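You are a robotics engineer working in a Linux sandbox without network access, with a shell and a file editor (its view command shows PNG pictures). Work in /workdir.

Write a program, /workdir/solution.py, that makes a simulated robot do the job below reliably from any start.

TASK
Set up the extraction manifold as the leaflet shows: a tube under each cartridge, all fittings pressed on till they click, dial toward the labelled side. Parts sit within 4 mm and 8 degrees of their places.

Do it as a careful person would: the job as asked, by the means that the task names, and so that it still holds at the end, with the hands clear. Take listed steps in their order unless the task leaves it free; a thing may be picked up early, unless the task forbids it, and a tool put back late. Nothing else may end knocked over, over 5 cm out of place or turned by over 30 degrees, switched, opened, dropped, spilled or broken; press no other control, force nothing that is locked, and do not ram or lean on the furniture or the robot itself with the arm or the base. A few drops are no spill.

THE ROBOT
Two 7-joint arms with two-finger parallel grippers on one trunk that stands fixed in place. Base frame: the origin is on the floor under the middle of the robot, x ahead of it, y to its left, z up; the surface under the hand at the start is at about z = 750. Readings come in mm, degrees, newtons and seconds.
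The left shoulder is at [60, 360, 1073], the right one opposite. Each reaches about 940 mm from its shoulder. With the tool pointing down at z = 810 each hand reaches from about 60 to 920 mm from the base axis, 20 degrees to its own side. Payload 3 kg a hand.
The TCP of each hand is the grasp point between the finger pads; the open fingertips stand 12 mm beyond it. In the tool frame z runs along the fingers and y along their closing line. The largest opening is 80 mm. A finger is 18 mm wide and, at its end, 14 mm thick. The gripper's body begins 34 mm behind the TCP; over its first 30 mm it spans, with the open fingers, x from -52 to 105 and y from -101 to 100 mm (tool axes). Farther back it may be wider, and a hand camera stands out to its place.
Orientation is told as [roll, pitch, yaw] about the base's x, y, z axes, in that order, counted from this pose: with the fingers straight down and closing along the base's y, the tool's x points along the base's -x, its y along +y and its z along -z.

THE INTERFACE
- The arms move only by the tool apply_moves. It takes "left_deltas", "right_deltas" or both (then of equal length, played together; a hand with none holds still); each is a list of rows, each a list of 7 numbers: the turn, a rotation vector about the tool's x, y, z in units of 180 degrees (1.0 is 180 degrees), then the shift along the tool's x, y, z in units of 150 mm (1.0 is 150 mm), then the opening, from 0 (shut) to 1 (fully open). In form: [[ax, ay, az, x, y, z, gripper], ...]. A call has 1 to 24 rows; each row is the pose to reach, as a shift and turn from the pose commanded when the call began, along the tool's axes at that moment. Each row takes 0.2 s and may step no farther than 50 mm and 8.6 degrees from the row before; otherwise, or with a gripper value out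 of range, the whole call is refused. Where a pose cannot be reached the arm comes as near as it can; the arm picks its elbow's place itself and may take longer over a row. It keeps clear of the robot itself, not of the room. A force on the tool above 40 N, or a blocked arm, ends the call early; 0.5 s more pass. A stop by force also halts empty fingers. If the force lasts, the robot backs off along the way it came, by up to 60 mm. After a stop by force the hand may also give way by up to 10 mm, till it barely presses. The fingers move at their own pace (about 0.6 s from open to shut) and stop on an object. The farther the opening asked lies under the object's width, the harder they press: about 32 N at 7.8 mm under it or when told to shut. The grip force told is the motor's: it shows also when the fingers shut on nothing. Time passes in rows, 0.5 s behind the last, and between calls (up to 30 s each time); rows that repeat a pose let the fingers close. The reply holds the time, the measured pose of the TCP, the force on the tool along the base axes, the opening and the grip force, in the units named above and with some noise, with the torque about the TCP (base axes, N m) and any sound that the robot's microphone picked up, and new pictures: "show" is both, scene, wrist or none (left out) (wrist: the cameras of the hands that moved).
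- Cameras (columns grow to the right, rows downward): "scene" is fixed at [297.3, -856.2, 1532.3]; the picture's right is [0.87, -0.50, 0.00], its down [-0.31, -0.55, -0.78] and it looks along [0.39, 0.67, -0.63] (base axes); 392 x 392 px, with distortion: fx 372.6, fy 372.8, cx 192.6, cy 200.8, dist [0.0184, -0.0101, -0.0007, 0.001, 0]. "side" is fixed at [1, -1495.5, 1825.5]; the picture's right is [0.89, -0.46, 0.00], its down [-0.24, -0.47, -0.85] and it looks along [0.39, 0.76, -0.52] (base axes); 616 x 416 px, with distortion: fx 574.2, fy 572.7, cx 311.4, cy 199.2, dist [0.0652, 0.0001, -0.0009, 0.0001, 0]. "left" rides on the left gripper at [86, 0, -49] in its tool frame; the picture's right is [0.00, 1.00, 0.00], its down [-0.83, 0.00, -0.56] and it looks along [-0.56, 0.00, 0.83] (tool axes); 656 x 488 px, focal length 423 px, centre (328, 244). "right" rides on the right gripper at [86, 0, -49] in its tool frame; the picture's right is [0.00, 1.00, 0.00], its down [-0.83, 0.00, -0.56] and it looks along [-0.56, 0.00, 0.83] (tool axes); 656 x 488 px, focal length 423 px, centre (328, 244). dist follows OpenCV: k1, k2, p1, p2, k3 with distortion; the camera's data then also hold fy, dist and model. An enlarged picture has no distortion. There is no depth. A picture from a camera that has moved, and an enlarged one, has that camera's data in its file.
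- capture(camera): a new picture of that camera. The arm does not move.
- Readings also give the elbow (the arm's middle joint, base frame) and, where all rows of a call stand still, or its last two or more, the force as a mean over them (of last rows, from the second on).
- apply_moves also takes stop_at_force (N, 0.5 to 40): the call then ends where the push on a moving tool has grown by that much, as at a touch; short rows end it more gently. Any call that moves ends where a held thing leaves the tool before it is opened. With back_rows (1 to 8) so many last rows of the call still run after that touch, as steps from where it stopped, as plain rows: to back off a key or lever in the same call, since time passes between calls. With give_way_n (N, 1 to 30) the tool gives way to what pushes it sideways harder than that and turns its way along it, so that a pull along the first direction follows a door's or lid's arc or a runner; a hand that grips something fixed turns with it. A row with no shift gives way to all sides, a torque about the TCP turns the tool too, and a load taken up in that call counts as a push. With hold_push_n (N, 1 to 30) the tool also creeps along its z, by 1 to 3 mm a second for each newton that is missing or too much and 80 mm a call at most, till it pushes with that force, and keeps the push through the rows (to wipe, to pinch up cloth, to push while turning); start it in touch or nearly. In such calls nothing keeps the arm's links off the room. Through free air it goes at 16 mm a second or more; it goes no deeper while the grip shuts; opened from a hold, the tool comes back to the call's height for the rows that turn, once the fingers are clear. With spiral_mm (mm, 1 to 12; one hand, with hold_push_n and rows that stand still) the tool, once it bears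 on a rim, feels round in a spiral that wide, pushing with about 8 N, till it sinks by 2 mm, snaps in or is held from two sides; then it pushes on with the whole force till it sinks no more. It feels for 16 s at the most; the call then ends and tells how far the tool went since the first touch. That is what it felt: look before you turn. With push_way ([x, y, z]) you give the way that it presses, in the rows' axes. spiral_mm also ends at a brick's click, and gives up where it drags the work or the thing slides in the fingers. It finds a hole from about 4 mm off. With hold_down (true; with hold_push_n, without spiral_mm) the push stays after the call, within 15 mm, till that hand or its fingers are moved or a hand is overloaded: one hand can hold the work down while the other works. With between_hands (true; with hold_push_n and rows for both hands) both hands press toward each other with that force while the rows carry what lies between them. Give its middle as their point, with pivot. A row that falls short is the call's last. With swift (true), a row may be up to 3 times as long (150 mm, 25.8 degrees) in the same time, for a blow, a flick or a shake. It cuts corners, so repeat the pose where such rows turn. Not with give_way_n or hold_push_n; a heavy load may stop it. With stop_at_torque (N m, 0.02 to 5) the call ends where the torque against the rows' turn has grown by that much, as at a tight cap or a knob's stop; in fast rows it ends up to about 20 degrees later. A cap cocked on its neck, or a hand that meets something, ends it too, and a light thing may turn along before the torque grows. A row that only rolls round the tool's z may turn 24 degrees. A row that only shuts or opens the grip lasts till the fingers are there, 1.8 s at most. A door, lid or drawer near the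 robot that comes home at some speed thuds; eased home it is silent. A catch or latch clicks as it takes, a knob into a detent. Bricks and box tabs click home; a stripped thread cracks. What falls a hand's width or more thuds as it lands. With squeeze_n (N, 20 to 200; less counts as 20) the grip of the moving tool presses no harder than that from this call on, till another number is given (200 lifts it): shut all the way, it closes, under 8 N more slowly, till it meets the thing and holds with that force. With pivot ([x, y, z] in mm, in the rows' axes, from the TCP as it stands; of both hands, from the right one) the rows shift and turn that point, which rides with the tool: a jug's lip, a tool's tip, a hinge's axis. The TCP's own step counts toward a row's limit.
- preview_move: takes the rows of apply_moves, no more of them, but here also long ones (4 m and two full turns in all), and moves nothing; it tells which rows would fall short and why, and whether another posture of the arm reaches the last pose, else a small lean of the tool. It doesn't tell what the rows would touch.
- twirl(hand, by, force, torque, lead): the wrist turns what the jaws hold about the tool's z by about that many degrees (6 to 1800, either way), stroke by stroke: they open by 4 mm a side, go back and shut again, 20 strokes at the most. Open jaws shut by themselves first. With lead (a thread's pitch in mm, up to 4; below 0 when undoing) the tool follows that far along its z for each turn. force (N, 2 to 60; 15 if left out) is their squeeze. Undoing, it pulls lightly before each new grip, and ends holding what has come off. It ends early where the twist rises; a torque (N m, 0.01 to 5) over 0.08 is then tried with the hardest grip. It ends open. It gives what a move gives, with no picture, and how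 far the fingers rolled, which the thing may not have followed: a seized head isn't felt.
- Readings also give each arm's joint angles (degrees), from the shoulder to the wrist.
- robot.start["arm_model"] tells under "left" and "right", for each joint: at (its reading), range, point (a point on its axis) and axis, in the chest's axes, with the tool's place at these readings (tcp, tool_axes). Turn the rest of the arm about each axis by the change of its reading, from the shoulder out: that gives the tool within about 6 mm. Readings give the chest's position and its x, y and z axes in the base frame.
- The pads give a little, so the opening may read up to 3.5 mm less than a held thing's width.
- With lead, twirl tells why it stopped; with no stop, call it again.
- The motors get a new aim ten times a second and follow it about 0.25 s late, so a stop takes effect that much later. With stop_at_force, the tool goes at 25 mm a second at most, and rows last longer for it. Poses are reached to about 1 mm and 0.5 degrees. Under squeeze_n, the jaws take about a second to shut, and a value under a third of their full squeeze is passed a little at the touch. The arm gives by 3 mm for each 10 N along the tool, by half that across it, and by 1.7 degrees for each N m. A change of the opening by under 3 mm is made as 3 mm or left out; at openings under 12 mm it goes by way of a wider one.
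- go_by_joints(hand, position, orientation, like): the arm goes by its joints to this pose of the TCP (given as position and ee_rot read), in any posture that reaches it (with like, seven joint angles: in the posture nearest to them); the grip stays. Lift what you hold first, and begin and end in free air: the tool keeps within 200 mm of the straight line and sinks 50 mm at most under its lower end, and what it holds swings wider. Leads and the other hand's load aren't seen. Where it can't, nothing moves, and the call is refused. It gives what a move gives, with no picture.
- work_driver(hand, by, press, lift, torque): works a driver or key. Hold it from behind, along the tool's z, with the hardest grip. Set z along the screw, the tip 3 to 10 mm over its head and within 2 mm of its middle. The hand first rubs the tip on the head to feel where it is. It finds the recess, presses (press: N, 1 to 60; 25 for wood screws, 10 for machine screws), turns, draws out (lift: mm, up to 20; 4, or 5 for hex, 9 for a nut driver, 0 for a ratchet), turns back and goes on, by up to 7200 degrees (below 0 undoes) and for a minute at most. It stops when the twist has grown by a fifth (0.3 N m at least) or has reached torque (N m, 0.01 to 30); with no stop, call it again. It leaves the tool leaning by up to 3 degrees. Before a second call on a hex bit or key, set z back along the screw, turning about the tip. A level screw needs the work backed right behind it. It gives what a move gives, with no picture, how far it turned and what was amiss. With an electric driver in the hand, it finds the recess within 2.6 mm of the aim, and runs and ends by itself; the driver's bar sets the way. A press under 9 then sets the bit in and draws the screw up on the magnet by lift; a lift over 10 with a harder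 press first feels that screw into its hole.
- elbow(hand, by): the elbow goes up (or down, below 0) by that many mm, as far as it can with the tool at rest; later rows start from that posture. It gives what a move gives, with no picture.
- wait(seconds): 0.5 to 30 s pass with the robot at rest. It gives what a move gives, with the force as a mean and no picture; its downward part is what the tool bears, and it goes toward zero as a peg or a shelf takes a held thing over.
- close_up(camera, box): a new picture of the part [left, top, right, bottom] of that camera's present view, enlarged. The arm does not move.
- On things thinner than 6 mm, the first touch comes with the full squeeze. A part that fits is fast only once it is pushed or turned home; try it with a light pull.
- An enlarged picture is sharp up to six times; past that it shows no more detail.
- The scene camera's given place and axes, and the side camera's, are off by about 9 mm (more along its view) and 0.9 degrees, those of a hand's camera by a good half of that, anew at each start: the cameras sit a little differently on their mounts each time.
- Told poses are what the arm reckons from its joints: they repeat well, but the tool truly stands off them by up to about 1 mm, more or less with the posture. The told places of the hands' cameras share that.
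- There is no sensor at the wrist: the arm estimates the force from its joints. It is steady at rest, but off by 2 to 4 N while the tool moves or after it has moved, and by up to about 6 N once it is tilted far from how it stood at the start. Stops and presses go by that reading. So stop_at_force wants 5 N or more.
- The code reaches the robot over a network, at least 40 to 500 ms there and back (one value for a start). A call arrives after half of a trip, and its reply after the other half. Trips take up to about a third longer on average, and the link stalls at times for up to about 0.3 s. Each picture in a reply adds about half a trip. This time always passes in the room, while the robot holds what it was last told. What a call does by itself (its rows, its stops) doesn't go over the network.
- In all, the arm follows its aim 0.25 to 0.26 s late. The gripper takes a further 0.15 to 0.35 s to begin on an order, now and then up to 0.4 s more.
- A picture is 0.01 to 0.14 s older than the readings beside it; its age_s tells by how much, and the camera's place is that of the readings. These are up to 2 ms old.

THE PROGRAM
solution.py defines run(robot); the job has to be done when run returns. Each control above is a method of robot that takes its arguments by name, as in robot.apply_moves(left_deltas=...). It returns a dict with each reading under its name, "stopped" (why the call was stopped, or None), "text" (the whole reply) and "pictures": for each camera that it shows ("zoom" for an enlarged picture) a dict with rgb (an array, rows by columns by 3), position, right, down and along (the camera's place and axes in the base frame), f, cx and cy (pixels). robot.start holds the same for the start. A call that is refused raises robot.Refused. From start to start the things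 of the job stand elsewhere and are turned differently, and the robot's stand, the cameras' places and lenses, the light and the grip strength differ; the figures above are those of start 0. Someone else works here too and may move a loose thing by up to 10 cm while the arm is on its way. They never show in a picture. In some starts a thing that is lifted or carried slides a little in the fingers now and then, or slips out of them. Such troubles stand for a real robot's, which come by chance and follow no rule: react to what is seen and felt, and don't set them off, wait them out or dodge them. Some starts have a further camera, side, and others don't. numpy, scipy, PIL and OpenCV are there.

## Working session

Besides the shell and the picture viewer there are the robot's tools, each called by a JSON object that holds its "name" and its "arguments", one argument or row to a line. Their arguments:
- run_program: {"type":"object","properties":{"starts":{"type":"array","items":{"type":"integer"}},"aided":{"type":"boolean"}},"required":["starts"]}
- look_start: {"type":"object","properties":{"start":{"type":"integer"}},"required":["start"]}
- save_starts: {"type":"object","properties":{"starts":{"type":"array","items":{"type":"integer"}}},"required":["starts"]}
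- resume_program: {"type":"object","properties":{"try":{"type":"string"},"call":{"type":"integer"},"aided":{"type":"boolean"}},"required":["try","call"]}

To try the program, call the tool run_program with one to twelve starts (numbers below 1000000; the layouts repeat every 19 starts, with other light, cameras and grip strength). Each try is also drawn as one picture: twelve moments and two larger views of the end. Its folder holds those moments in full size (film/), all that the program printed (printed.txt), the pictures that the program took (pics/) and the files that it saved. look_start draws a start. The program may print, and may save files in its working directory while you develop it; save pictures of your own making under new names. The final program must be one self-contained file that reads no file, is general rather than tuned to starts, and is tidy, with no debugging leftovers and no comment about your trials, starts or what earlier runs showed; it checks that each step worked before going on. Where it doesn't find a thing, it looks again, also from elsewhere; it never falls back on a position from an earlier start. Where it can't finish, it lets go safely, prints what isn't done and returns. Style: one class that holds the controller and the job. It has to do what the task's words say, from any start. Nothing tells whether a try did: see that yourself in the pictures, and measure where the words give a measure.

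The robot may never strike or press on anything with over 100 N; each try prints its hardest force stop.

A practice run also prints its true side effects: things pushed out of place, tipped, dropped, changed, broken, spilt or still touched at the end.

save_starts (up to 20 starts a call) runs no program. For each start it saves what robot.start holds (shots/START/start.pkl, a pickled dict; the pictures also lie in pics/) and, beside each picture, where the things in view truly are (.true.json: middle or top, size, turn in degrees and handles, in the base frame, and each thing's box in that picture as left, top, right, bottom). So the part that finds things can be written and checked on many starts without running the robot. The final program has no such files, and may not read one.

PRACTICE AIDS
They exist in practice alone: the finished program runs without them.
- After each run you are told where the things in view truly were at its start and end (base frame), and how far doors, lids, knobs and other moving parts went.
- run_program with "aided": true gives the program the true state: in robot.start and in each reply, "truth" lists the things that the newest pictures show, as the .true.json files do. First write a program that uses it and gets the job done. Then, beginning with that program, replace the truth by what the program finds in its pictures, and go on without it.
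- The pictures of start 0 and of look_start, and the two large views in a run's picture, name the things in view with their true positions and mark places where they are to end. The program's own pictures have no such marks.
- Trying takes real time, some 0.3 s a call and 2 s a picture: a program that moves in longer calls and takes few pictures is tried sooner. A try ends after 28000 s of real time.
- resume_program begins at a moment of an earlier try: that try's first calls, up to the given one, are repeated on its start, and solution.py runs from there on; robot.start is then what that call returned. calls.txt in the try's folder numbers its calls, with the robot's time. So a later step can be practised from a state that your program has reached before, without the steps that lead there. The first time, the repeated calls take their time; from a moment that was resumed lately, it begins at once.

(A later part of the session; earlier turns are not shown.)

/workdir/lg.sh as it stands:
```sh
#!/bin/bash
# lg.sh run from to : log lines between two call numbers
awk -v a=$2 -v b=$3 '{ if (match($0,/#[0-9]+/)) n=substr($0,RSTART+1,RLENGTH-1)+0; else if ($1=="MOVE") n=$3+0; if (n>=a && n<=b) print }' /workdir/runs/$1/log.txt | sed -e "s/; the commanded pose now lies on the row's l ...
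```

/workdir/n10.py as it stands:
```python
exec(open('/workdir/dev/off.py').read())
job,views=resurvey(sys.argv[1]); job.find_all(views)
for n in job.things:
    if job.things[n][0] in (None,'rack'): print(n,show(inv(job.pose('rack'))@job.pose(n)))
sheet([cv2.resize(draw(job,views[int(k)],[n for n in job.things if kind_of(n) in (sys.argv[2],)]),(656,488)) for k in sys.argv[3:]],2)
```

```bash
cd /workdir && export OMP_NUM_THREADS=1; W=170 ./lg.sh 032_start216 550 562 | grep -v joints; ls runs/032_start216/survey*; python n10.py runs/032_start216/survey0592.pkl gauge 0 1 2 3 4 5 6 7; echo; W=170 ./lg.sh 032_start213 368 425 | grep -v " sw p"; echo; W=170 ./lg.sh 032_start214 17 28 | grep -v joints; grep -n "40 N\|force on the tool" runs/032_start223/log.txt | cut -c1-260
```

```text
 #550 t967 r n1 p[ 723.1 -335.7 968.5] F[-2.3 -0.9 2.2] o14.4 g34 
 #551 t968 r n1 {'squeeze_n': 33} p[ 723. -335.7 968.5] F[-2. -0.9 1.5] o37.2 g0 
 #552 t969 r n4 p[ 722.8 -335.7 1014.3] F[-2.6 -1.4 1. ] o37.2 g0 
 fit v553 cartridge 0.89 d[ 0.5 -0.2 0.6] r[-0.2 0.5 -0.1]
MOVE call 553 t969 step 18: gauge 1 right 1/8>-0/8 to lid [37. 0. 21.] cost 0.8 
 #554 t974 r n15 sw p[761.9 -63.4 887.6] F[-0.7 -0.2 0.6] o52.2 g0 
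 fit v555 gauge 0.76 d[-1. 0. -0.] r[ 0.1 0. -1.1]
 #556 t976 r n3 p[755.6 -64.1 852.8] F[-1.6 -0.6 0.1] o52.2 g0 
 #557 t978 r n5 {F10} p[753.2 -63.8 828. ] F[-1.9 -0.5 0.5] o52.2 g0 
 #558 t980 r n1 {'squeeze_n': 33} p[753.4 -63.8 828.4] F[-1.7 -0.8 0.6] o40.8 g33 
 #559 t981 r n24 sw p[752.8 -63.4 899. ] F[-1.4 -1. 0. ] o0.0 g25 stopped in row 5: the held thing left the tool {'heard': 'thud'}
TROUBLE step 18 call 559 a thing has slipped out of the jaws
 #560 t982 r n1 {'squeeze_n': 33} p[752.9 -63.3 899.5] F[-1.3 -1. 0.2] o0.0 g26 
 #561 t988 r n24 sw p[ 249.4 -679.5 1100.3] F[-0.9 -0.1 0.9] o0.0 g26 
 #562 t989 r n1 sw p[ 249.7 -679.5 1100.2] F[-0.7 0. 0.8] o0.0 g26 
runs/032_start216/survey0056.pkl
runs/032_start216/survey0574.pkl
runs/032_start216/survey0590.pkl
runs/032_start216/survey0608.pkl
runs/032_start216/survey0626.pkl
runs/032_start216/survey0644.pkl
runs/032_start216/survey0662.pkl
runs/032_start216/survey0680.pkl

 joints [ -9.1 -21. -0.7 148.5 65.1 52.9 68.4] asked [ -8.9 -21.1 -0.9 148.6 65.2 52.8 68.3]
 #370 t567 l go_by n0 p[ 515.3 335.3 1073.6] F[ 0.5 -0.3 -1.8] o21.7 g0 
 fit v372 plug 0.79 d[ 0.1 0.4 -0. ] r[0.1 0.1 0.4]
 #373 t570 l n3 p[528.7 311.8 781.2] F[ 0. -1.2 0.1] o21.7 g0 
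 #374 t572 l n5 {F10} p[539.1 295.9 765.3] F[ 1.5 -2.9 -1.7] o21.7 g0 
 #375 t573 l n1 {'squeeze_n': 33} p[539.2 295.8 765.7] F[ 1.5 -2.9 -2. ] o0.0 g26 
 #376 t574 l n1 {'squeeze_n': 33} p[539.2 295.8 765.6] F[ 1.6 -2.6 -1.9] o22.0 g0 
 #377 t576 l n3 p[514.8 336.4 802.6] F[ 1.8 -2.2 -0.8] o22.0 g0 
TROUBLE step 12 call 377 the plug was missed
 joints [-52.2 -36.3 -4.8 148.4 -3.3 67.8 -54.9] asked [-53.3 -36.2 -3.8 148.5 -2.4 67.7 -55.5]
 #379 t582 l go_by n0 p[ 249.3 659.8 1100.4] F[ 0.7 -2. -1.4] o22.0 g0 
 joints [-54.5 -32.9 -4.2 146.2 -2.5 66.5 -56.8] asked [-54.8 -32.7 -4. 146. -2.3 66.7 -57.3]
 #394 t599 r go_by n0 p[ 249.3 -679.8 1099.8] F[0.7 0.9 0.2] o80.1 g0 
 found {'tube': 5, 'cartridge': 5, 'stopcock': 5, 'plug': 1, 'gauge': 1, 'rack': 1, 'tank': 1, 'lid': 1, 'carrier': 1}
MOVE call 395 t600 step 12: plug 1 right -178/51>0/-39 to rack [0. 0. 5.] cost 2.7 
 joints [-52.1 -36.4 -5. 148.7 -3.2 67.5 -54.8] asked [-53.3 -36.2 -3.8 148.5 -2.4 67.7 -55.5]
 #397 t606 l go_by n0 p[ 249.4 659.4 1100. ] F[ 1.8 -0.7 -0.4] o79.8 g0 
 joints [ 72.9 22.9 -3. 96.4 -59.7 55.2 -78.1] asked [ 74.3 22.8 -4.7 96.6 -58.7 54.8 -78.6]
 #400 t612 r go_by n0 p[ 398.5 273.3 1072.6] F[ 0.7 -0.3 1.9] o22.4 g0 
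TROUBLE step 12 call 401 the right arm does not get there
 joints [-54.3 -32.6 -4.6 145.9 -2.4 66.8 -57.2] asked [-54.8 -32.7 -4. 146. -2.3 66.7 -57.3]
 #403 t620 r go_by n0 p[ 249.6 -680.8 1099.8] F[ 1. -0.1 -0.8] o22.4 g0 
 joints [-52.1 -36.2 -4.9 148.4 -3.1 67.8 -54.9] asked [-53.3 -36.2 -3.8 148.5 -2.4 67.7 -55.5]
 #418 t638 l go_by n0 p[ 249.7 659.6 1100.3] F[-0.2 -0.6 1.1] o79.8 g0 
 found {'tube': 5, 'cartridge': 5, 'stopcock': 5, 'plug': 1, 'gauge': 1, 'rack': 1, 'tank': 1, 'lid': 1, 'carrier': 1}
MOVE call 419 t639 step 12: plug 1 right -178/51>0/-39 to rack [0. 0. 5.] cost 3.8 
 joints [ 73.4 23.2 -3.4 95.8 -58.7 56.1 -78.5] asked [ 74.6 23. -4.9 96.2 -58.4 55.4 -78.4]
 #421 t645 r go_by n0 p[ 398.6 273.1 1072.7] F[ 1.3 -1.2 1.7] o22.0 g0 
TROUBLE step 12 call 422 the right arm does not get there
 joints [-54.6 -32.8 -4.3 146. -2.4 66.7 -57.1] asked [-54.8 -32.7 -4. 146. -2.3 66.7 -57.3]
 #424 t652 r go_by n0 p[ 249.4 -680.4 1100.4] F[ 0.2 -0.5 0.9] o22.0 g0 

 #17 t38 r n2 sw p[ 476.8 -280.5 1024.6] F[-3.5 0.8 -0.4] o80.0 g0 
 #18 t40 r go_by n0 p[ 249.7 -679.8 1100.2] F[-0.1 2.4 1. ] o80.0 g0 
 #19 t41 r n1 sw p[ 249.9 -679.7 1100.2] F[0.2 2.6 1.1] o80.0 g0 
 #20 t43 l n1 sw p[ 248.7 658.7 1101.4] F[ 0.1 -0.7 0.9] o41.0 g0 
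 #21 t46 l go_by n0 p[ 519.3 17.4 1016. ] F[ 1.5 -0.2 3.2] o41.0 g0 
 #22 t49 l n5 sw p[519.3 14.9 822.4] F[1.5 0.9 1.4] o41.0 g0 
 fit v23 plug 0.84 d[ 0.5 -1.3 0.1] r[ 0.4 -0. 1.4]
 #24 t51 l n3 p[526.5 5.2 788.2] F[0.9 1.7 3. ] o41.0 g0 
 #25 t53 l n5 {F10} p[531.2 -3. 765.8] F[3. 1. 2.1] o41.0 g0 
 #26 t54 l n1 {'squeeze_n': 33} p[531.2 -2.8 765.8] F[2.8 1. 2.3] o18.7 g30 
 #27 t56 l n1 {'squeeze_n': 33} p[531.2 -2.8 765.8] F[2.8 1.2 2.1] o41.0 g0 
 #28 t57 l n3 p[519.6 15.1 820.3] F[2. 0.5 0.2] o41.0 g0 
TROUBLE step 0 call 28 the plug was missed
359:   #317 t606 r apply n1 {'squeeze_n': 33} p[ 735.8 -169.6  904.6] F[-2.1 -0.1  2.1] o40.8 g0 stopped in row 1 (right hand): the force on the tool passed its limit at 40 N (the readings are from after the stop) {'stops so far': '1, the hardest at 40 N'}
360:   #318 t608 r apply n4  p[ 735.9 -169.9  949.6] F[-1.8  0.3  1.4] o40.8 g0  {'stops so far': '1, the hardest at 40 N'}
363:   #320 t614 r apply n20 {'swift': True} p[ 249.9 -679.6 1100.3] F[ 0.  -1.   1.2] o40.8 g0  {'stops so far': '1, the hardest at 40 N'}
364:   #321 t615 l apply n1 {'swift': True} p[ 250.7  660.  1099.5] F[ 0.1 -1.5 -0.8] o22.5 g0  {'stops so far': '1, the hardest at 40 N'}
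366:   #322 t619 l go_by n0  p[ 541.5  -99.6 1058.7] F[ 1.3  1.2 -1. ] o22.5 g0  {'stops so far': '1, the hardest at 40 N'}
367:   #323 t621 l apply n7 {'swift': True} p[543.  -99.5 802.9] F[ 0.2  0.6 -2.6] o22.5 g0  {'stops so far': '1, the hardest at 40 N'}
369:   #325 t623 l apply n3  p[560.7 -78.5 781. ] F[-1.1 -0.4 -2. ] o22.5 g0  {'stops so far': '1, the hardest at 40 N'}
370:   #326 t625 l apply n5 {'stop_at_force': 10} p[573.9 -64.2 765.3] F[ 0.8 -0.2 -2.1] o22.5 g0  {'stops so far': '1, the hardest at 40 N'}
371:   #327 t626 l apply n1 {'squeeze_n': 33} p[573.8 -64.4 765.3] F[ 0.9 -0.2 -2.3] o10.8 g28  {'stops so far': '1, the hardest at 40 N'}
372:   #328 t629 l apply n5 {'swift': True} p[573.4 -64.4 864.9] F[ 1.   1.3 -3.1] o10.8 g28  {'stops so far': '1, the hardest at 40 N'}
374:   #329 t630 l go_by n0  p[660.4 -30.3 895.3] F[-0.3  1.9 -1.8] o10.8 g28  {'stops so far': '1, the hardest at 40 N'}
376:   #330 t632 l go_by n0  p[656.1   3.3 835.6] F[-1.6  0.1 -1.2] o10.8 g28  {'stops so far': '1, the hardest at 40 N'}
378:   #331 t634 l go_by n0  p[652.4  36.7 843.4] F[-1.2 -0.6 -1.4] o10.8 g28  {'stops so far': '1, the hardest at 40 N'}
379:   #332 t635 l apply n1 {'swift': True} p[653.5  36.9 842.5] F[-1.6 -0.3 -1.3] o10.8 g28  {'stops so far': '1, the hardest at 40 N'}
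382:   #334 t637 l apply n5  p[653.7  37.1 802.8] F[-0.9  0.1 -2.6] o10.8 g28  {'stops so far': '1, the hardest at 40 N'}
385:   #336 t639 l apply n3  p[653.6  36.3 794.5] F[-1.3  1.  -1.4] o10.8 g29  {'stops so far': '1, the hardest at 40 N'}
386:   #337 t640 l apply n1  p[654.   36.  791.8] F[-1.9  0.4  1.9] o10.8 g28  {'stops so far': '1, the hardest at 40 N'}
387:   #338 t641 l apply n1 {'squeeze_n': 33} p[653.8  36.  789.8] F[-2.   0.2 -1.8] o33.9 g0  {'stops so far': '1, the hardest at 40 N'}
388:   #339 t642 l apply n4  p[653.7  35.7 835.1] F[-1.6  0.4 -2.1] o33.9 g0  {'stops so far': '1, the hardest at 40 N'}
391:   #341 t648 l apply n22 {'swift': True} p[ 249.8  658.9 1102.7] F[-2.1  0.5 -0.6] o33.9 g0  {'stops so far': '1, the hardest at 40 N'}
392:   #342 t651 r apply n1 {'swift': True} p[ 249.7 -680.3 1100.4] F[1.2 0.  1.9] o21.9 g0  {'stops so far': '1, the hardest at 40 N'}
394:   #343 t654 r go_by n0  p[ 661.7   33.8 1048.7] F[2.2 0.5 1.7] o21.9 g0  {'stops so far': '1, the hardest at 40 N'}
395:   #344 t655 r apply n5 {'swift': True} p[662.4  34.  854.1] F[-0.2  0.4  2.9] o21.9 g0  {'stops so far': '1, the hardest at 40 N'}
397:   #346 t657 r apply n3  p[662.5  33.2 818.4] F[-2.8  0.8  1.2] o21.9 g0  {'stops so far': '1, the hardest at 40 N'}
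398:   #347 t659 r apply n5 {'stop_at_force': 10} p[663.1  33.6 795.2] F[-0.6 -0.1  2.4] o21.9 g0  {'stops so far': '1, the hardest at 40 N'}
399:   #348 t660 r apply n1 {'squeeze_n': 33} p[663.   33.6 795.3] F[-0.9 -0.6  2.9] o11.1 g28  {'stops so far': '1, the hardest at 40 N'}
400:   #349 t666 r apply n24 {'swift': True} p[740.5 -88.6 948.6] F[-0.8  0.6  1.4] o11.1 g28  {'stops so far': '1, the hardest at 40 N'}
401:   #350 t667 r apply n2 {'swift': True} p[740.5 -88.7 948.6] F[-0.7  0.6  1.4] o11.1 g28  {'stops so far': '1, the hardest at 40 N'}
404:   #352 t669 r apply n2  p[737.2 -89.1 934.7] F[-0.5  0.3  0.8] o11.1 g28  {'stops so far': '1, the hardest at 40 N'}
407:   #354 t674 r apply n24 {'stop_at_force': 24} p[738.8 -89.3 923.4] F[-1.1 -1.5  2.7] o11.1 g29 stopped in row 22 (right hand): FORCE; the commanded pose now lies on the row's line, as far along as the tool got {'heard': 'snap', 'stops so far': '1, the har
408:   #355 t676 r apply n1 {'squeeze_n': 33} p[737.5 -88.6 922.1] F[-1.6 -1.6  2.7] o34.2 g0  {'stops so far': '1, the hardest at 40 N'}
409:   #356 t677 r apply n4  p[738.  -88.6 967.5] F[0.7 0.  0.9] o34.2 g0  {'stops so far': '1, the hardest at 40 N'}
412:   #358 t684 r apply n22 {'swift': True} p[ 251.9 -681.9 1101.3] F[-0.5  0.2  1.3] o34.2 g0  {'stops so far': '1, the hardest at 40 N'}
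413:   #359 t690 l apply n24 {'swift': True} p[581.7 -25.5 847.5] F[ 1.3  1.5 -0.5] o21.9 g0  {'stops so far': '1, the hardest at 40 N'}
414:   #360 t691 l apply n2 {'swift': True} p[580.9 -25.2 802.4] F[0.1 2.  0. ] o21.9 g0  {'stops so far': '1, the hardest at 40 N'}
416:   #362 t693 l apply n3  p[581.7   3.1 780.9] F[0.2 1.7 0. ] o21.9 g0  {'stops so far': '1, the hardest at 40 N'}
417:   #363 t695 l apply n5 {'stop_at_force': 10} p[581.2  22.3 765.7] F[ 0.5 -0.3 -0.3] o21.9 g0  {'stops so far': '1, the hardest at 40 N'}
418:   #364 t696 l apply n1 {'squeeze_n': 33} p[581.2  22.4 765.5] F[ 0.6 -0.4 -0.2] o11.1 g28  {'stops so far': '1, the hardest at 40 N'}
419:   #365 t698 l apply n6 {'swift': True} p[580.8  21.9 880.2] F[ 1.9  1.6 -2. ] o11.1 g28  {'stops so far': '1, the hardest at 40 N'}
421:   #366 t700 l go_by n0  p[628.6  26.  850.3] F[ 0.1  0.5 -0.4] o11.1 g28  {'stops so far': '1, the hardest at 40 N'}
423:   #367 t702 l go_by n0  p[646.9  29.4 820.7] F[-0.6 -0.2 -0.7] o11.1 g28  {'stops so far': '1, the hardest at 40 N'}
425:   #368 t703 l go_by n0  p[665.   32.8 835.9] F[ 0.4 -1.4 -2. ] o11.1 g28  {'stops so far': '1, the hardest at 40 N'}
427:   #369 t705 l go_by n0  p[652.2  37.  843.1] F[-0.1  0.1 -3.6] o11.1 g28  {'stops so far': '1, the hardest at 40 N'}
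428:   #370 t706 l apply n1 {'swift': True} p[652.4  37.1 843.1] F[ 0.2  0.2 -3.9] o11.1 g28  {'stops so far': '1, the hardest at 40 N'}
431:   #372 t708 l apply n5  p[654.8  36.7 802. ] F[ 0.5 -0.5 -1.8] o11.1 g28  {'stops so far': '1, the hardest at 40 N'}
434:   #374 t710 l apply n3  p[653.7  36.9 794.2] F[ 0.4 -0.7 -3.4] o11.1 g28  {'stops so far': '1, the hardest at 40 N'}
435:   #375 t711 l apply n1  p[653.9  36.9 791.5] F[-0.7 -0.4  1.2] o11.1 g28  {'stops so far': '1, the hardest at 40 N'}
436:   #376 t713 l apply n1 {'squeeze_n': 33} p[653.9  37.  791.5] F[ 0.1 -0.9 -3.2] o33.9 g0  {'stops so far': '1, the hardest at 40 N'}
437:   #377 t714 l apply n4  p[653.1  37.1 834.3] F[-0.9 -1.7 -3.3] o33.9 g0  {'stops so far': '1, the hardest at 40 N'}
440:   #379 t720 l apply n22 {'swift': True} p[ 248.5  658.5 1099.8] F[ 0.8 -0.7 -1.3] o33.9 g0  {'stops so far': '1, the hardest at 40 N'}
441:   #380 t726 r apply n24 {'swift': True} p[661.2  35.6 854.9] F[-0.3 -0.8  3.1] o22.2 g0  {'stops so far': '1, the hardest at 40 N'}
443:   #382 t728 r apply n3  p[661.9  33.1 818.4] F[-0.4 -0.6  2.2] o22.2 g0  {'stops so far': '1, the hardest at 40 N'}
444:   #383 t730 r apply n5 {'stop_at_force': 10} p[661.   32.5 794. ] F[-0.7 -0.9  2.2] o22.2 g0  {'stops so far': '1, the hardest at 40 N'}
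445:   #384 t731 r apply n1 {'squeeze_n': 33} p[661.   32.5 794.3] F[-0.7 -0.8  2.5] o11.1 g28  {'stops so far': '1, the hardest at 40 N'}
446:   #385 t737 r apply n24 {'swift': True} p[ 736.3 -113.4  981.3] F[-0.7  1.1  1.1] o11.1 g28  {'stops so far': '1, the hardest at 40 N'}
447:   #386 t738 r apply n5 {'swift': True} p[ 738.3 -116.7  947.6] F[-0.8 -0.1  0.8] o11.1 g28  {'stops so far': '1, the hardest at 40 N'}
450:   #388 t740 r apply n2  p[ 736.7 -117.3  932.9] F[-1.5 -0.8  2.4] o11.1 g28  {'stops so far': '1, the hardest at 40 N'}
453:   #390 t745 r apply n24 {'stop_at_force': 24} p[ 738.  -117.2  922.1] F[-0.9 -1.1  4.8] o11.1 g28 stopped in row 20 (right hand): FORCE; the commanded pose now lies on the row's line, as far along as the tool got {'heard': 'snap', 'stops so far': '1, the 
454:   #391 t746 r apply n1  p[ 737.9 -117.3  922.1] F[-0.8 -0.7  0. ] o11.1 g28  {'stops so far': '1, the hardest at 40 N'}
455:   #392 t748 r apply n1 {'squeeze_n': 33} p[ 738.  -117.4  923.4] F[-0.3 -1.   1.3] o33.9 g0  {'stops so far': '1, the hardest at 40 N'}
456:   #393 t749 r apply n4  p[ 737.7 -117.2  968. ] F[ 0.4 -0.5  0.2] o33.9 g0  {'stops so far': '1, the hardest at 40 N'}
459:   #395 t752 r apply n3 {'swift': True} p[ 737.5 -116.6 1073. ] F[-0.7  0.   1. ] o33.9 g0  {'stops so far': '1, the hardest at 40 N'}
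461:   #396 t755 r go_by n0  p[ 249.5 -680.  1099.7] F[0.  0.6 0.9] o33.9 g0  {'stops so far': '1, the hardest at 40 N'}
462:   #397 t756 r apply n1 {'swift': True} p[ 250.5 -680.3 1099.9] F[-1.  -0.5  0.7] o33.9 g0  {'stops so far': '1, the hardest at 40 N'}
463:   #398 t757 l apply n1 {'swift': True} p[ 248.6  658.5 1099.8] F[-0.7 -0.6 -0.8] o21.9 g0  {'stops so far': '1, the hardest at 40 N'}
465:   #399 t761 l go_by n0  p[ 527.9  133.  1072.9] F[ 0.1  0.3 -2. ] o21.9 g0  {'stops so far': '1, the hardest at 40 N'}
466:   #400 t763 l apply n7 {'swift': True} p[528.7 132.3 803.2] F[ 1.7  0.1 -0.9] o21.9 g0  {'stops so far': '1, the hardest at 40 N'}
468:   #402 t765 l apply n3  p[545.1 153.9 781.2] F[ 0.7  0.1 -1.4] o21.9 g0  {'stops so far': '1, the hardest at 40 N'}
469:   #403 t767 l apply n5 {'stop_at_force': 10} p[556.1 169.9 765.5] F[ 0.   0.4 -2.9] o21.9 g0  {'stops so far': '1, the hardest at 40 N'}
470:   #404 t769 l apply n1 {'squeeze_n': 33} p[556.2 170.  765.4] F[ 0.1  0.3 -2.8] o11.1 g28  {'stops so far': '1, the hardest at 40 N'}
471:   #405 t771 l apply n2 {'swift': True} p[556.5 169.5 789.9] F[ 1.6  0.7 -3.3] o11.1 g28  {'stops so far': '1, the hardest at 40 N'}
473:   #406 t772 l go_by n0  p[670.2 136.3 845. ] F[-0.6  1.2 -1.5] o11.1 g28  {'stops so far': '1, the hardest at 40 N'}
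475:   #407 t774 l go_by n0  p[664.5 103.  840. ] F[ 0.8  1.4 -3. ] o11.1 g28  {'stops so far': '1, the hardest at 40 N'}
477:   #408 t775 l go_by n0  p[658.7  70.1 834.4] F[-0.6  0.1 -2.5] o11.1 g28  {'stops so far': '1, the hardest at 40 N'}
479:   #409 t777 l go_by n0  p[652.4  36.6 843.5] F[-2.   0.  -4.8] o11.1 g28  {'stops so far': '1, the hardest at 40 N', 'T': [-0.24, -0.37, 0.13]}
< truncated lines 146-274 >
...ueeze_n': 33} p[ 738.6 -115.7  970.1] F[-0.5 -1.4  1.5] o37.5 g0  {'stops so far': '1, the hardest at 40 N'}
693:   #577 t1083 r apply n4  p[ 738.5 -115.6 1016. ] F[-1.1  0.3 -0.6] o37.5 g0  {'stops so far': '1, the hardest at 40 N'}
696:   #579 t1088 r apply n14 {'swift': True} p[716.2 137.6 866.2] F[ 0.5 -0.9  1.6] o26.4 g0  {'stops so far': '1, the hardest at 40 N'}
698:   #581 t1090 r apply n3  p[725.6 150.4 836.4] F[-0.9  1.3  2. ] o26.4 g0  {'stops so far': '1, the hardest at 40 N'}
699:   #582 t1092 r apply n5 {'stop_at_force': 10} p[730.6 158.9 812.9] F[ 0.2 -0.9 -0.1] o26.4 g0  {'stops so far': '1, the hardest at 40 N'}
700:   #583 t1093 r apply n1 {'squeeze_n': 33} p[730.6 159.  813.2] F[ 0.2 -0.9  0. ] o14.7 g28  {'stops so far': '1, the hardest at 40 N'}
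701:   #584 t1099 r apply n24 {'swift': True} p[ 737.2 -124.1 1067.4] F[0.7 1.3 2.4] o14.7 g28  {'stops so far': '1, the hardest at 40 N'}
702:   #585 t1100 r apply n6 {'swift': True} p[ 737.3 -143.9  998.2] F[-1.   0.1  1.1] o14.7 g27  {'stops so far': '1, the hardest at 40 N'}
705:   #587 t1102 r apply n2  p[ 738.3 -143.9  982.7] F[-2.1 -1.5  0.9] o14.7 g28  {'stops so far': '1, the hardest at 40 N'}
708:   #589 t1108 r apply n24 {'stop_at_force': 24} p[ 739.  -144.5  971.1] F[-0.8 -0.1  5. ] o14.7 g28 stopped in row 21 (right hand): FORCE; the commanded pose now lies on the row's line, as far along as the tool got {'heard': 'snap', 'stops so far': '1, the
709:   #590 t1108 r apply n1  p[ 738.1 -143.9  971.2] F[ 0.4  0.7 -0.1] o14.7 g28  {'stops so far': '1, the hardest at 40 N'}
710:   #591 t1110 r apply n1 {'squeeze_n': 33} p[ 738.4 -143.7  971.9] F[0.1 0.7 1.9] o37.8 g0  {'stops so far': '1, the hardest at 40 N'}
711:   #592 t1111 r apply n4  p[ 738.4 -143.7 1016.3] F[-1.   1.3 -1.5] o37.8 g0  {'stops so far': '1, the hardest at 40 N'}
714:   #594 t1118 r apply n20 {'swift': True} p[ 252.4 -681.5 1100.2] F[1.9 0.2 1.3] o37.8 g0  {'stops so far': '1, the hardest at 40 N'}
715:   #595 t1120 l apply n1 {'swift': True} p[ 248.1  657.6 1140.7] F[-1.  -1.7 -2.9] o26.1 g0  {'stops so far': '1, the hardest at 40 N'}
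717:   #596 t1123 l go_by n0  p[ 730.7  202.9 1140.7] F[ 0.4  0.3 -1.3] o26.1 g0  {'stops so far': '1, the hardest at 40 N'}
718:   #597 t1126 l apply n7 {'swift': True} p[729.6 201.6 871.3] F[-0.1  0.6 -1.2] o26.1 g0  {'stops so far': '1, the hardest at 40 N'}
720:   #599 t1128 l apply n3  p[729.4 201.1 834.6] F[ 0.  -0.8 -1. ] o26.1 g0  {'stops so far': '1, the hardest at 40 N'}
721:   #600 t1130 l apply n5 {'stop_at_force': 10} p[730.2 201.2 810.6] F[-1.8 -0.8 -0.8] o26.1 g0  {'stops so far': '1, the hardest at 40 N'}
722:   #601 t1131 l apply n1 {'squeeze_n': 33} p[730.2 201.2 810.5] F[-1.8 -1.1 -0.2] o14.4 g28  {'stops so far': '1, the hardest at 40 N'}
723:   #602 t1134 l apply n13 {'swift': True} p[635.3 298.  827.7] F[-0.3  0.4 -1.4] o14.4 g28  {'stops so far': '1, the hardest at 40 N'}
725:   #604 t1136 l apply n4 {'stop_at_force': 6} p[634.9 298.2 808.5] F[ 0.  -0.2 -0.8] o14.4 g28  {'stops so far': '1, the hardest at 40 N'}
726:   #605 t1139 l apply n9 {'stop_at_force': 6} p[612.9 261.1 809.1] F[ 0.9  1.4 -1.8] o14.4 g28  {'stops so far': '1, the hardest at 40 N'}
727:   #606 t1140 l apply n1  p[614.7 263.7 808.9] F[ 0.2  0.4 -2.3] o14.4 g28  {'stops so far': '1, the hardest at 40 N'}
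728:   #607 t1142 l apply n4  p[615.2 263.5 854.2] F[-0.6  0.8 -4. ] o14.4 g28  {'stops so far': '1, the hardest at 40 N', 'T': [-0.26, -0.1, -0.05]}
729:   #608 t1145 l apply n11 {'swift': True} p[648.5 249.4 957.2] F[ 0.7 -0.6 -2.8] o14.4 g28  {'stops so far': '1, the hardest at 40 N'}
731:   #610 t1151 l apply n14 {'swift': True} p[730.1  76.2 885. ] F[-1.6  0.4 -0.4] o14.4 g28  {'stops so far': '1, the hardest at 40 N'}
734:   #612 t1153 l apply n5  p[730.1  76.2 843.4] F[-0.6  0.   0. ] o14.4 g28  {'stops so far': '1, the hardest at 40 N'}
737:   #614 t1155 l apply n3  p[730.2  76.3 835.9] F[-0.5  0.4 -0.6] o14.4 g28  {'stops so far': '1, the hardest at 40 N'}
738:   #615 t1156 l apply n5 {'stop_at_force': 12} p[730.   75.9 813. ] F[ 0.1  0.8 -1.5] o14.4 g28  {'stops so far': '1, the hardest at 40 N'}
739:   #616 t1157 l apply n1  p[730.3  76.1 810.6] F[-0.5  1.   1.5] o14.4 g28  {'stops so far': '1, the hardest at 40 N'}
740:   #617 t1159 l apply n1 {'squeeze_n': 33} p[730.2  76.2 808.6] F[ 0.7  0.1 -2.1] o37.5 g0  {'stops so far': '1, the hardest at 40 N'}
741:   #618 t1160 l apply n4  p[729.8  76.  854.2] F[-0.6  0.1 -3.5] o37.5 g0  {'stops so far': '1, the hardest at 40 N'}
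744:   #620 t1166 l apply n15 {'swift': True} p[604.9 228.3 825.7] F[-0.6  0.  -1.5] o26.4 g0  {'stops so far': '1, the hardest at 40 N'}
746:   #622 t1168 l apply n3  p[604.6 228.8 790.9] F[-1.7 -0.4 -2.8] o26.4 g0  {'stops so far': '1, the hardest at 40 N'}
747:   #623 t1170 l apply n5 {'stop_at_force': 10} p[604.7 228.  766. ] F[ 0.2  0.  -1.8] o26.4 g0  {'stops so far': '1, the hardest at 40 N'}
748:   #624 t1171 l apply n1 {'squeeze_n': 33} p[604.6 228.  765.9] F[ 0.2  0.  -1.8] o14.1 g28  {'stops so far': '1, the hardest at 40 N'}
749:   #625 t1177 l apply n24 {'swift': True} p[647.3  37.8 832.4] F[-1.  -1.3 -2.2] o14.1 g28  {'stops so far': '1, the hardest at 40 N'}
750:   #626 t1180 l apply n12 {'swift': True} p[583.   -6.9 784.1] F[-0.8 -0.1  0.6] o14.1 g28  {'stops so far': '1, the hardest at 40 N'}
751:   #627 t1182 l apply n4 {'stop_at_force': 8} p[582.2  -7.1 767.5] F[-1.4 -0.8  0. ] o14.1 g28  {'stops so far': '1, the hardest at 40 N'}
752:   #628 t1183 l apply n1 {'squeeze_n': 33} p[582.2  -6.9 767.4] F[-1.7 -0.8 -0.6] o37.2 g0  {'stops so far': '1, the hardest at 40 N'}
753:   #629 t1185 l apply n4  p[581.9  -7.  812.7] F[ 0.1 -1.1 -1. ] o37.2 g0  {'stops so far': '1, the hardest at 40 N'}
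756:   #631 t1188 l apply n9 {'swift': True} p[ 583.3   -8.  1135.6] F[-1.7 -0.6 -2.3] o26.1 g0  {'stops so far': '1, the hardest at 40 N'}
758:   #632 t1190 l go_by n0  p[ 570.7  -61.5 1136.2] F[ 1.5  0.7 -2.2] o26.1 g0  {'stops so far': '1, the hardest at 40 N'}
759:   #633 t1193 l apply n9 {'swift': True} p[571.1 -61.5 807. ] F[ 1.5  0.9 -1.3] o26.1 g0  {'stops so far': '1, the hardest at 40 N'}
761:   #635 t1195 l apply n3  p[576.6 -34.4 785.4] F[ 1.7  0.9 -0.8] o26.1 g0  {'stops so far': '1, the hardest at 40 N'}
762:   #636 t1196 l apply n5 {'stop_at_force': 10} p[582.2 -14.8 769.7] F[ 1.2  0.5 -0.4] o26.1 g0  {'stops so far': '1, the hardest at 40 N'}
763:   #637 t1198 l apply n1 {'squeeze_n': 33} p[582.2 -15.  769.8] F[ 1.3  0.5 -0.4] o14.4 g28  {'stops so far': '1, the hardest at 40 N'}
764:   #638 t1201 l apply n9 {'swift': True} p[582.4 -15.5 959.1] F[ 1.5  0.3 -1.7] o14.4 g28  {'stops so far': '1, the hardest at 40 N'}
766:   #639 t1202 l go_by n0  p[631.   32.3 959.5] F[ 0.3  0.3 -1.3] o14.4 g28  {'stops so far': '1, the hardest at 40 N'}
768:   #640 t1204 l go_by n0  p[679.8  79.7 960.7] F[-1.4  1.7 -1.5] o14.4 g28  {'stops so far': '1, the hardest at 40 N'}
770:   #641 t1206 l go_by n0  p[729.3 128.5 959.9] F[-3.  -1.9 -0.5] o14.4 g28  {'stops so far': '1, the hardest at 40 N'}
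771:   #642 t1207 l apply n4 {'swift': True} p[729.2 128.5 887. ] F[-3.9 -2.1  0.2] o14.4 g28  {'stops so far': '1, the hardest at 40 N'}
774:   #644 t1209 l apply n5  p[729.6 127.1 846.3] F[-2.2 -1.5 -0.5] o14.4 g28  {'stops so far': '1, the hardest at 40 N'}
777:   #646 t1211 l apply n3  p[729.9 127.6 838.6] F[-2.7 -2.2 -0.5] o14.4 g28  {'stops so far': '1, the hardest at 40 N'}
778:   #647 t1213 l apply n5 {'stop_at_force': 12} p[729.8 127.7 815.6] F[-2.5 -2.  -1.9] o14.4 g28  {'stops so far': '1, the hardest at 40 N'}
779:   #648 t1214 l apply n1  p[730.2 127.8 813.2] F[-2.6 -0.9 -0.9] o14.4 g28  {'stops so far': '1, the hardest at 40 N'}
780:   #649 t1215 l apply n1 {'squeeze_n': 33} p[730.  127.7 812. ] F[-2.4 -1.3 -2.7] o37.2 g0  {'stops so far': '1, the hardest at 40 N'}
781:   #650 t1216 l apply n4  p[729.9 128.3 857.1] F[-3.4 -0.1 -2.9] o37.2 g0  {'stops so far': '1, the hardest at 40 N'}
784:   #652 t1220 l apply n8 {'swift': True} p[ 727.7  127.4 1143. ] F[-1.5 -0.8 -2.9] o37.2 g0  {'stops so far': '1, the hardest at 40 N'}
786:   #653 t1223 l go_by n0  p[ 249.7  660.4 1142.1] F[ 0.4 -0.9 -1.9] o37.2 g0  {'stops so far': '1, the hardest at 40 N'}
787:   #654 t1224 l apply n2 {'swift': True} p[ 249.9  659.4 1100.3] F[-1.   0.  -0.8] o37.2 g0  {'stops so far': '1, the hardest at 40 N'}
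788:   #655 t1230 r apply n24 {'swift': True} p[734.   66.8 975.9] F[0.2 0.3 2.6] o25.8 g0  {'stops so far': '1, the hardest at 40 N'}
789:   #656 t1231 r apply n4 {'swift': True} p[733.7  66.7 870.9] F[-1.  -0.7  3.2] o25.8 g0  {'stops so far': '1, the hardest at 40 N'}
791:   #658 t1233 r apply n3  p[731.2  71.3 837.1] F[-1.1  0.1  0.4] o25.8 g0  {'stops so far': '1, the hardest at 40 N'}
792:   #659 t1235 r apply n5 {'stop_at_force': 10} p[730.7  74.6 811.4] F[-0.5 -0.3  3.8] o25.8 g0  {'stops so far': '1, the hardest at 40 N'}
793:   #660 t1236 r apply n1 {'squeeze_n': 33} p[730.8  74.7 811.6] F[-0.3 -0.3  3.7] o14.7 g28  {'stops so far': '1, the hardest at 40 N'}
794:   #661 t1242 r apply n24 {'swift': True} p[ 734.9 -193.5 1067. ] F[ 0.2 -0.3  0.4] o14.7 g29  {'stops so far': '1, the hardest at 40 N'}
795:   #662 t1244 r apply n4 {'swift': True} p[ 734.6 -193.   996.5] F[ 1.1 -1.2  3.1] o14.7 g28  {'stops so far': '1, the hardest at 40 N'}
798:   #664 t1245 r apply n2  p[ 736.3 -194.7  981.2] F[-0.1  0.2  0.3] o14.7 g28  {'stops so far': '1, the hardest at 40 N'}
801:   #666 t1251 r apply n24 {'stop_at_force': 24} p[ 737.9 -194.1  969.2] F[-1.2  0.9  2.9] o14.7 g28 stopped in row 23 (right hand): FORCE; the commanded pose now lies on the row's line, as far along as the tool got {'heard': 'snap', 'stops so far': '1, the
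802:   #667 t1252 r apply n1 {'squeeze_n': 33} p[ 736.7 -194.9  968. ] F[-1.1  1.2  1. ] o37.8 g0  {'stops so far': '1, the hardest at 40 N'}
803:   #668 t1254 r apply n4  p[ 736.7 -195.1 1012.9] F[-1.2 -0.9  1.8] o37.8 g0  {'stops so far': '1, the hardest at 40 N'}
806:   #670 t1258 r apply n15 {'swift': True} p[726.4 102.2 869.8] F[-0.7  0.3  2. ] o25.8 g0  {'stops so far': '1, the hardest at 40 N'}
808:   #672 t1260 r apply n3  p[728.3 110.9 836.8] F[-1.  -1.8  2.5] o25.8 g0  {'stops so far': '1, the hardest at 40 N'}
809:   #673 t1262 r apply n5 {'stop_at_force': 10} p[730.6 117.1 812.5] F[-0.6  0.8  1.9] o25.8 g0  {'stops so far': '1, the hardest at 40 N'}
810:   #674 t1263 r apply n1 {'squeeze_n': 33} p[730.7 116.9 812.6] F[-0.6  0.8  1.9] o14.7 g28  {'stops so far': '1, the hardest at 40 N'}
811:   #675 t1269 r apply n24 {'swift': True} p[ 731.9 -182.7 1066.7] F[-1.3  0.5  0.2] o14.7 g28  {'stops so far': '1, the hardest at 40 N'}
812:   #676 t1271 r apply n7 {'swift': True} p[ 732.9 -222.2  996.8] F[-0.6 -0.4  2. ] o14.7 g28  {'stops so far': '1, the hardest at 40 N'}
815:   #678 t1273 r apply n2  p[ 735.5 -221.4  982.6] F[-0.6  1.   3.1] o14.7 g27  {'stops so far': '1, the hardest at 40 N'}
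818:   #680 t1279 r apply n24 {'stop_at_force': 24} p[ 736.2 -221.4  970.2] F[-0.9 -1.1  2.8] o14.7 g27 stopped in row 24 (right hand): FORCE; the commanded pose now lies on the row's line, as far along as the tool got {'heard': 'snap', 'stops so far': '1, the
819:   #681 t1280 r apply n1 {'squeeze_n': 33} p[ 735.2 -220.1  969. ] F[ 0.1 -0.3  1.4] o37.8 g0  {'stops so far': '1, the hardest at 40 N'}
820:   #682 t1282 r apply n4  p[ 735.3 -220.3 1014. ] F[-1.  -0.8 -0.7] o37.8 g0  {'stops so far': '1, the hardest at 40 N'}
823:   #684 t1284 r apply n4 {'swift': True} p[ 735.5 -220.7 1134.6] F[-1.3  0.9  0.2] o51.6 g0  {'stops so far': '1, the hardest at 40 N'}
825:   #685 t1289 r go_by n0  p[ 762.8   36.8 1133.7] F[-1.2 -1.2  0.2] o51.6 g0  {'stops so far': '1, the hardest at 40 N'}
826:   #686 t1291 r apply n7 {'swift': True} p[761.8  39.  879.3] F[0.3 1.4 0.5] o51.6 g0  {'stops so far': '1, the hardest at 40 N'}
828:   #688 t1292 r apply n3  p[781.9  34.8 849. ] F[-1.  -0.1  2.4] o51.6 g0  {'stops so far': '1, the hardest at 40 N'}
829:   #689 t1294 r apply n5 {'stop_at_force': 10} p[796.6  35.6 829.4] F[0.6 0.1 3.4] o51.6 g0  {'stops so far': '1, the hardest at 40 N'}
830:   #690 t1296 r apply n1 {'squeeze_n': 33} p[796.6  35.5 829.3] F[0.7 0.  3.3] o40.8 g28  {'stops so far': '1, the hardest at 40 N'}
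831:   #691 t1299 r apply n10 {'swift': True} p[ 797.    36.8 1034.4] F[ 1.1  2.2 -1.7] o40.8 g28  {'stops so far': '1, the hardest at 40 N'}
833:   #692 t1301 r go_by n0  p[ 794.2    9.4 1034.2] F[-0.8  1.7  0.7] o40.8 g28  {'stops so far': '1, the hardest at 40 N'}
835:   #693 t1302 r go_by n0  p[ 791.1  -15.3 1034.5] F[ 0.6  1.3 -1.2] o40.8 g28  {'stops so far': '1, the hardest at 40 N'}
837:   #694 t1304 r go_by n0  p[ 789.4  -41.8 1033.9] F[0.5 0.2 0.5] o40.8 g28  {'stops so far': '1, the hardest at 40 N'}
839:   #695 t1306 r go_by n0  p[ 786.4  -67.8 1034.3] F[ 0.7  0.1 -0.7] o40.8 g28  {'stops so far': '1, the hardest at 40 N'}
841:   #696 t1307 r go_by n0  p[ 783.6  -93.  1034.5] F[-0.8  0.  -0.6] o40.8 g28  {'stops so far': '1, the hardest at 40 N'}
843:   #697 t1308 r go_by n0  p[ 780.8 -118.9 1034. ] F[ 0.6  0.7 -0.1] o40.8 g28  {'stops so far': '1, the hardest at 40 N'}
845:   #698 t1310 r go_by n0  p[ 779.1 -144.5 1034.4] F[ 0.8 -1.2  0.3] o40.8 g28  {'stops so far': '1, the hardest at 40 N'}
847:   #699 t1311 r go_by n0  p[ 775.8 -170.1 1033.8] F[-0.6  0.6  1.3] o40.8 g28  {'stops so far': '1, the hardest at 40 N'}
848:   #700 t1313 r apply n4 {'swift': True} p[ 776.1 -170.7  957.7] F[ 1.6 -0.8  1.5] o40.8 g28  {'stops so far': '1, the hardest at 40 N'}
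851:   #702 t1314 r apply n2  p[ 776.1 -170.6  943.9] F[ 0.8 -1.4  0.7] o40.8 g28  {'stops so far': '1, the hardest at 40 N'}
854:   #704 t1319 r apply n24 {'stop_at_force': 24} p[ 774.9 -171.   930.5] F[-2.  -1.7  1.5] o40.8 g28 stopped in row 19 (right hand): FORCE; the commanded pose now lies on the row's line, as far along as the tool got {'heard': 'snap', 'stops so far': '1, the
855:   #705 t1321 r apply n1 {'squeeze_n': 33} p[ 775.2 -169.9  930.4] F[-0.3  0.1  1.6] o63.6 g0  {'stops so far': '1, the hardest at 40 N'}
856:   #706 t1322 r apply n4  p[ 775.2 -169.7  975.9] F[-1.4 -0.3  1. ] o63.6 g0  {'stops so far': '1, the hardest at 40 N'}
858:   #708 t1324 r apply n5 {'swift': True} p[ 746.5 -178.5 1140.5] F[-0.9  0.5  1.9] o63.6 g0  {'stops so far': '1, the hardest at 40 N'}
860:   #709 t1327 r go_by n0  p[ 675.5 -150.6 1141. ] F[ 0.8 -0.9  0.7] o63.6 g0  {'stops so far': '1, the hardest at 40 N'}
861:   #710 t1328 r apply n3 {'swift': True} p[ 676.  -151.  1055.6] F[-0.5 -1.7  1.9] o63.6 g0  {'stops so far': '1, the hardest at 40 N'}
867:   #712 t1334 r apply n21 {'swift': True} p[ 246.6 -677.2 1099.5] F[-0.4 -0.8  1.9] o63.6 g0  {'stops so far': '1, the hardest at 40 N'}Traceback (most recent call last):
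  File "/workdir/n10.py", line 2, in <module>
    job,views=resurvey(sys.argv[1]); job.find_all(views)
              ~~~~~~~~^^^^^^^^^^^^^
  File "<string>", line 83, in resurvey
FileNotFoundError: [Errno 2] No such file or directory: 'runs/032_start216/survey0592.pkl'
```

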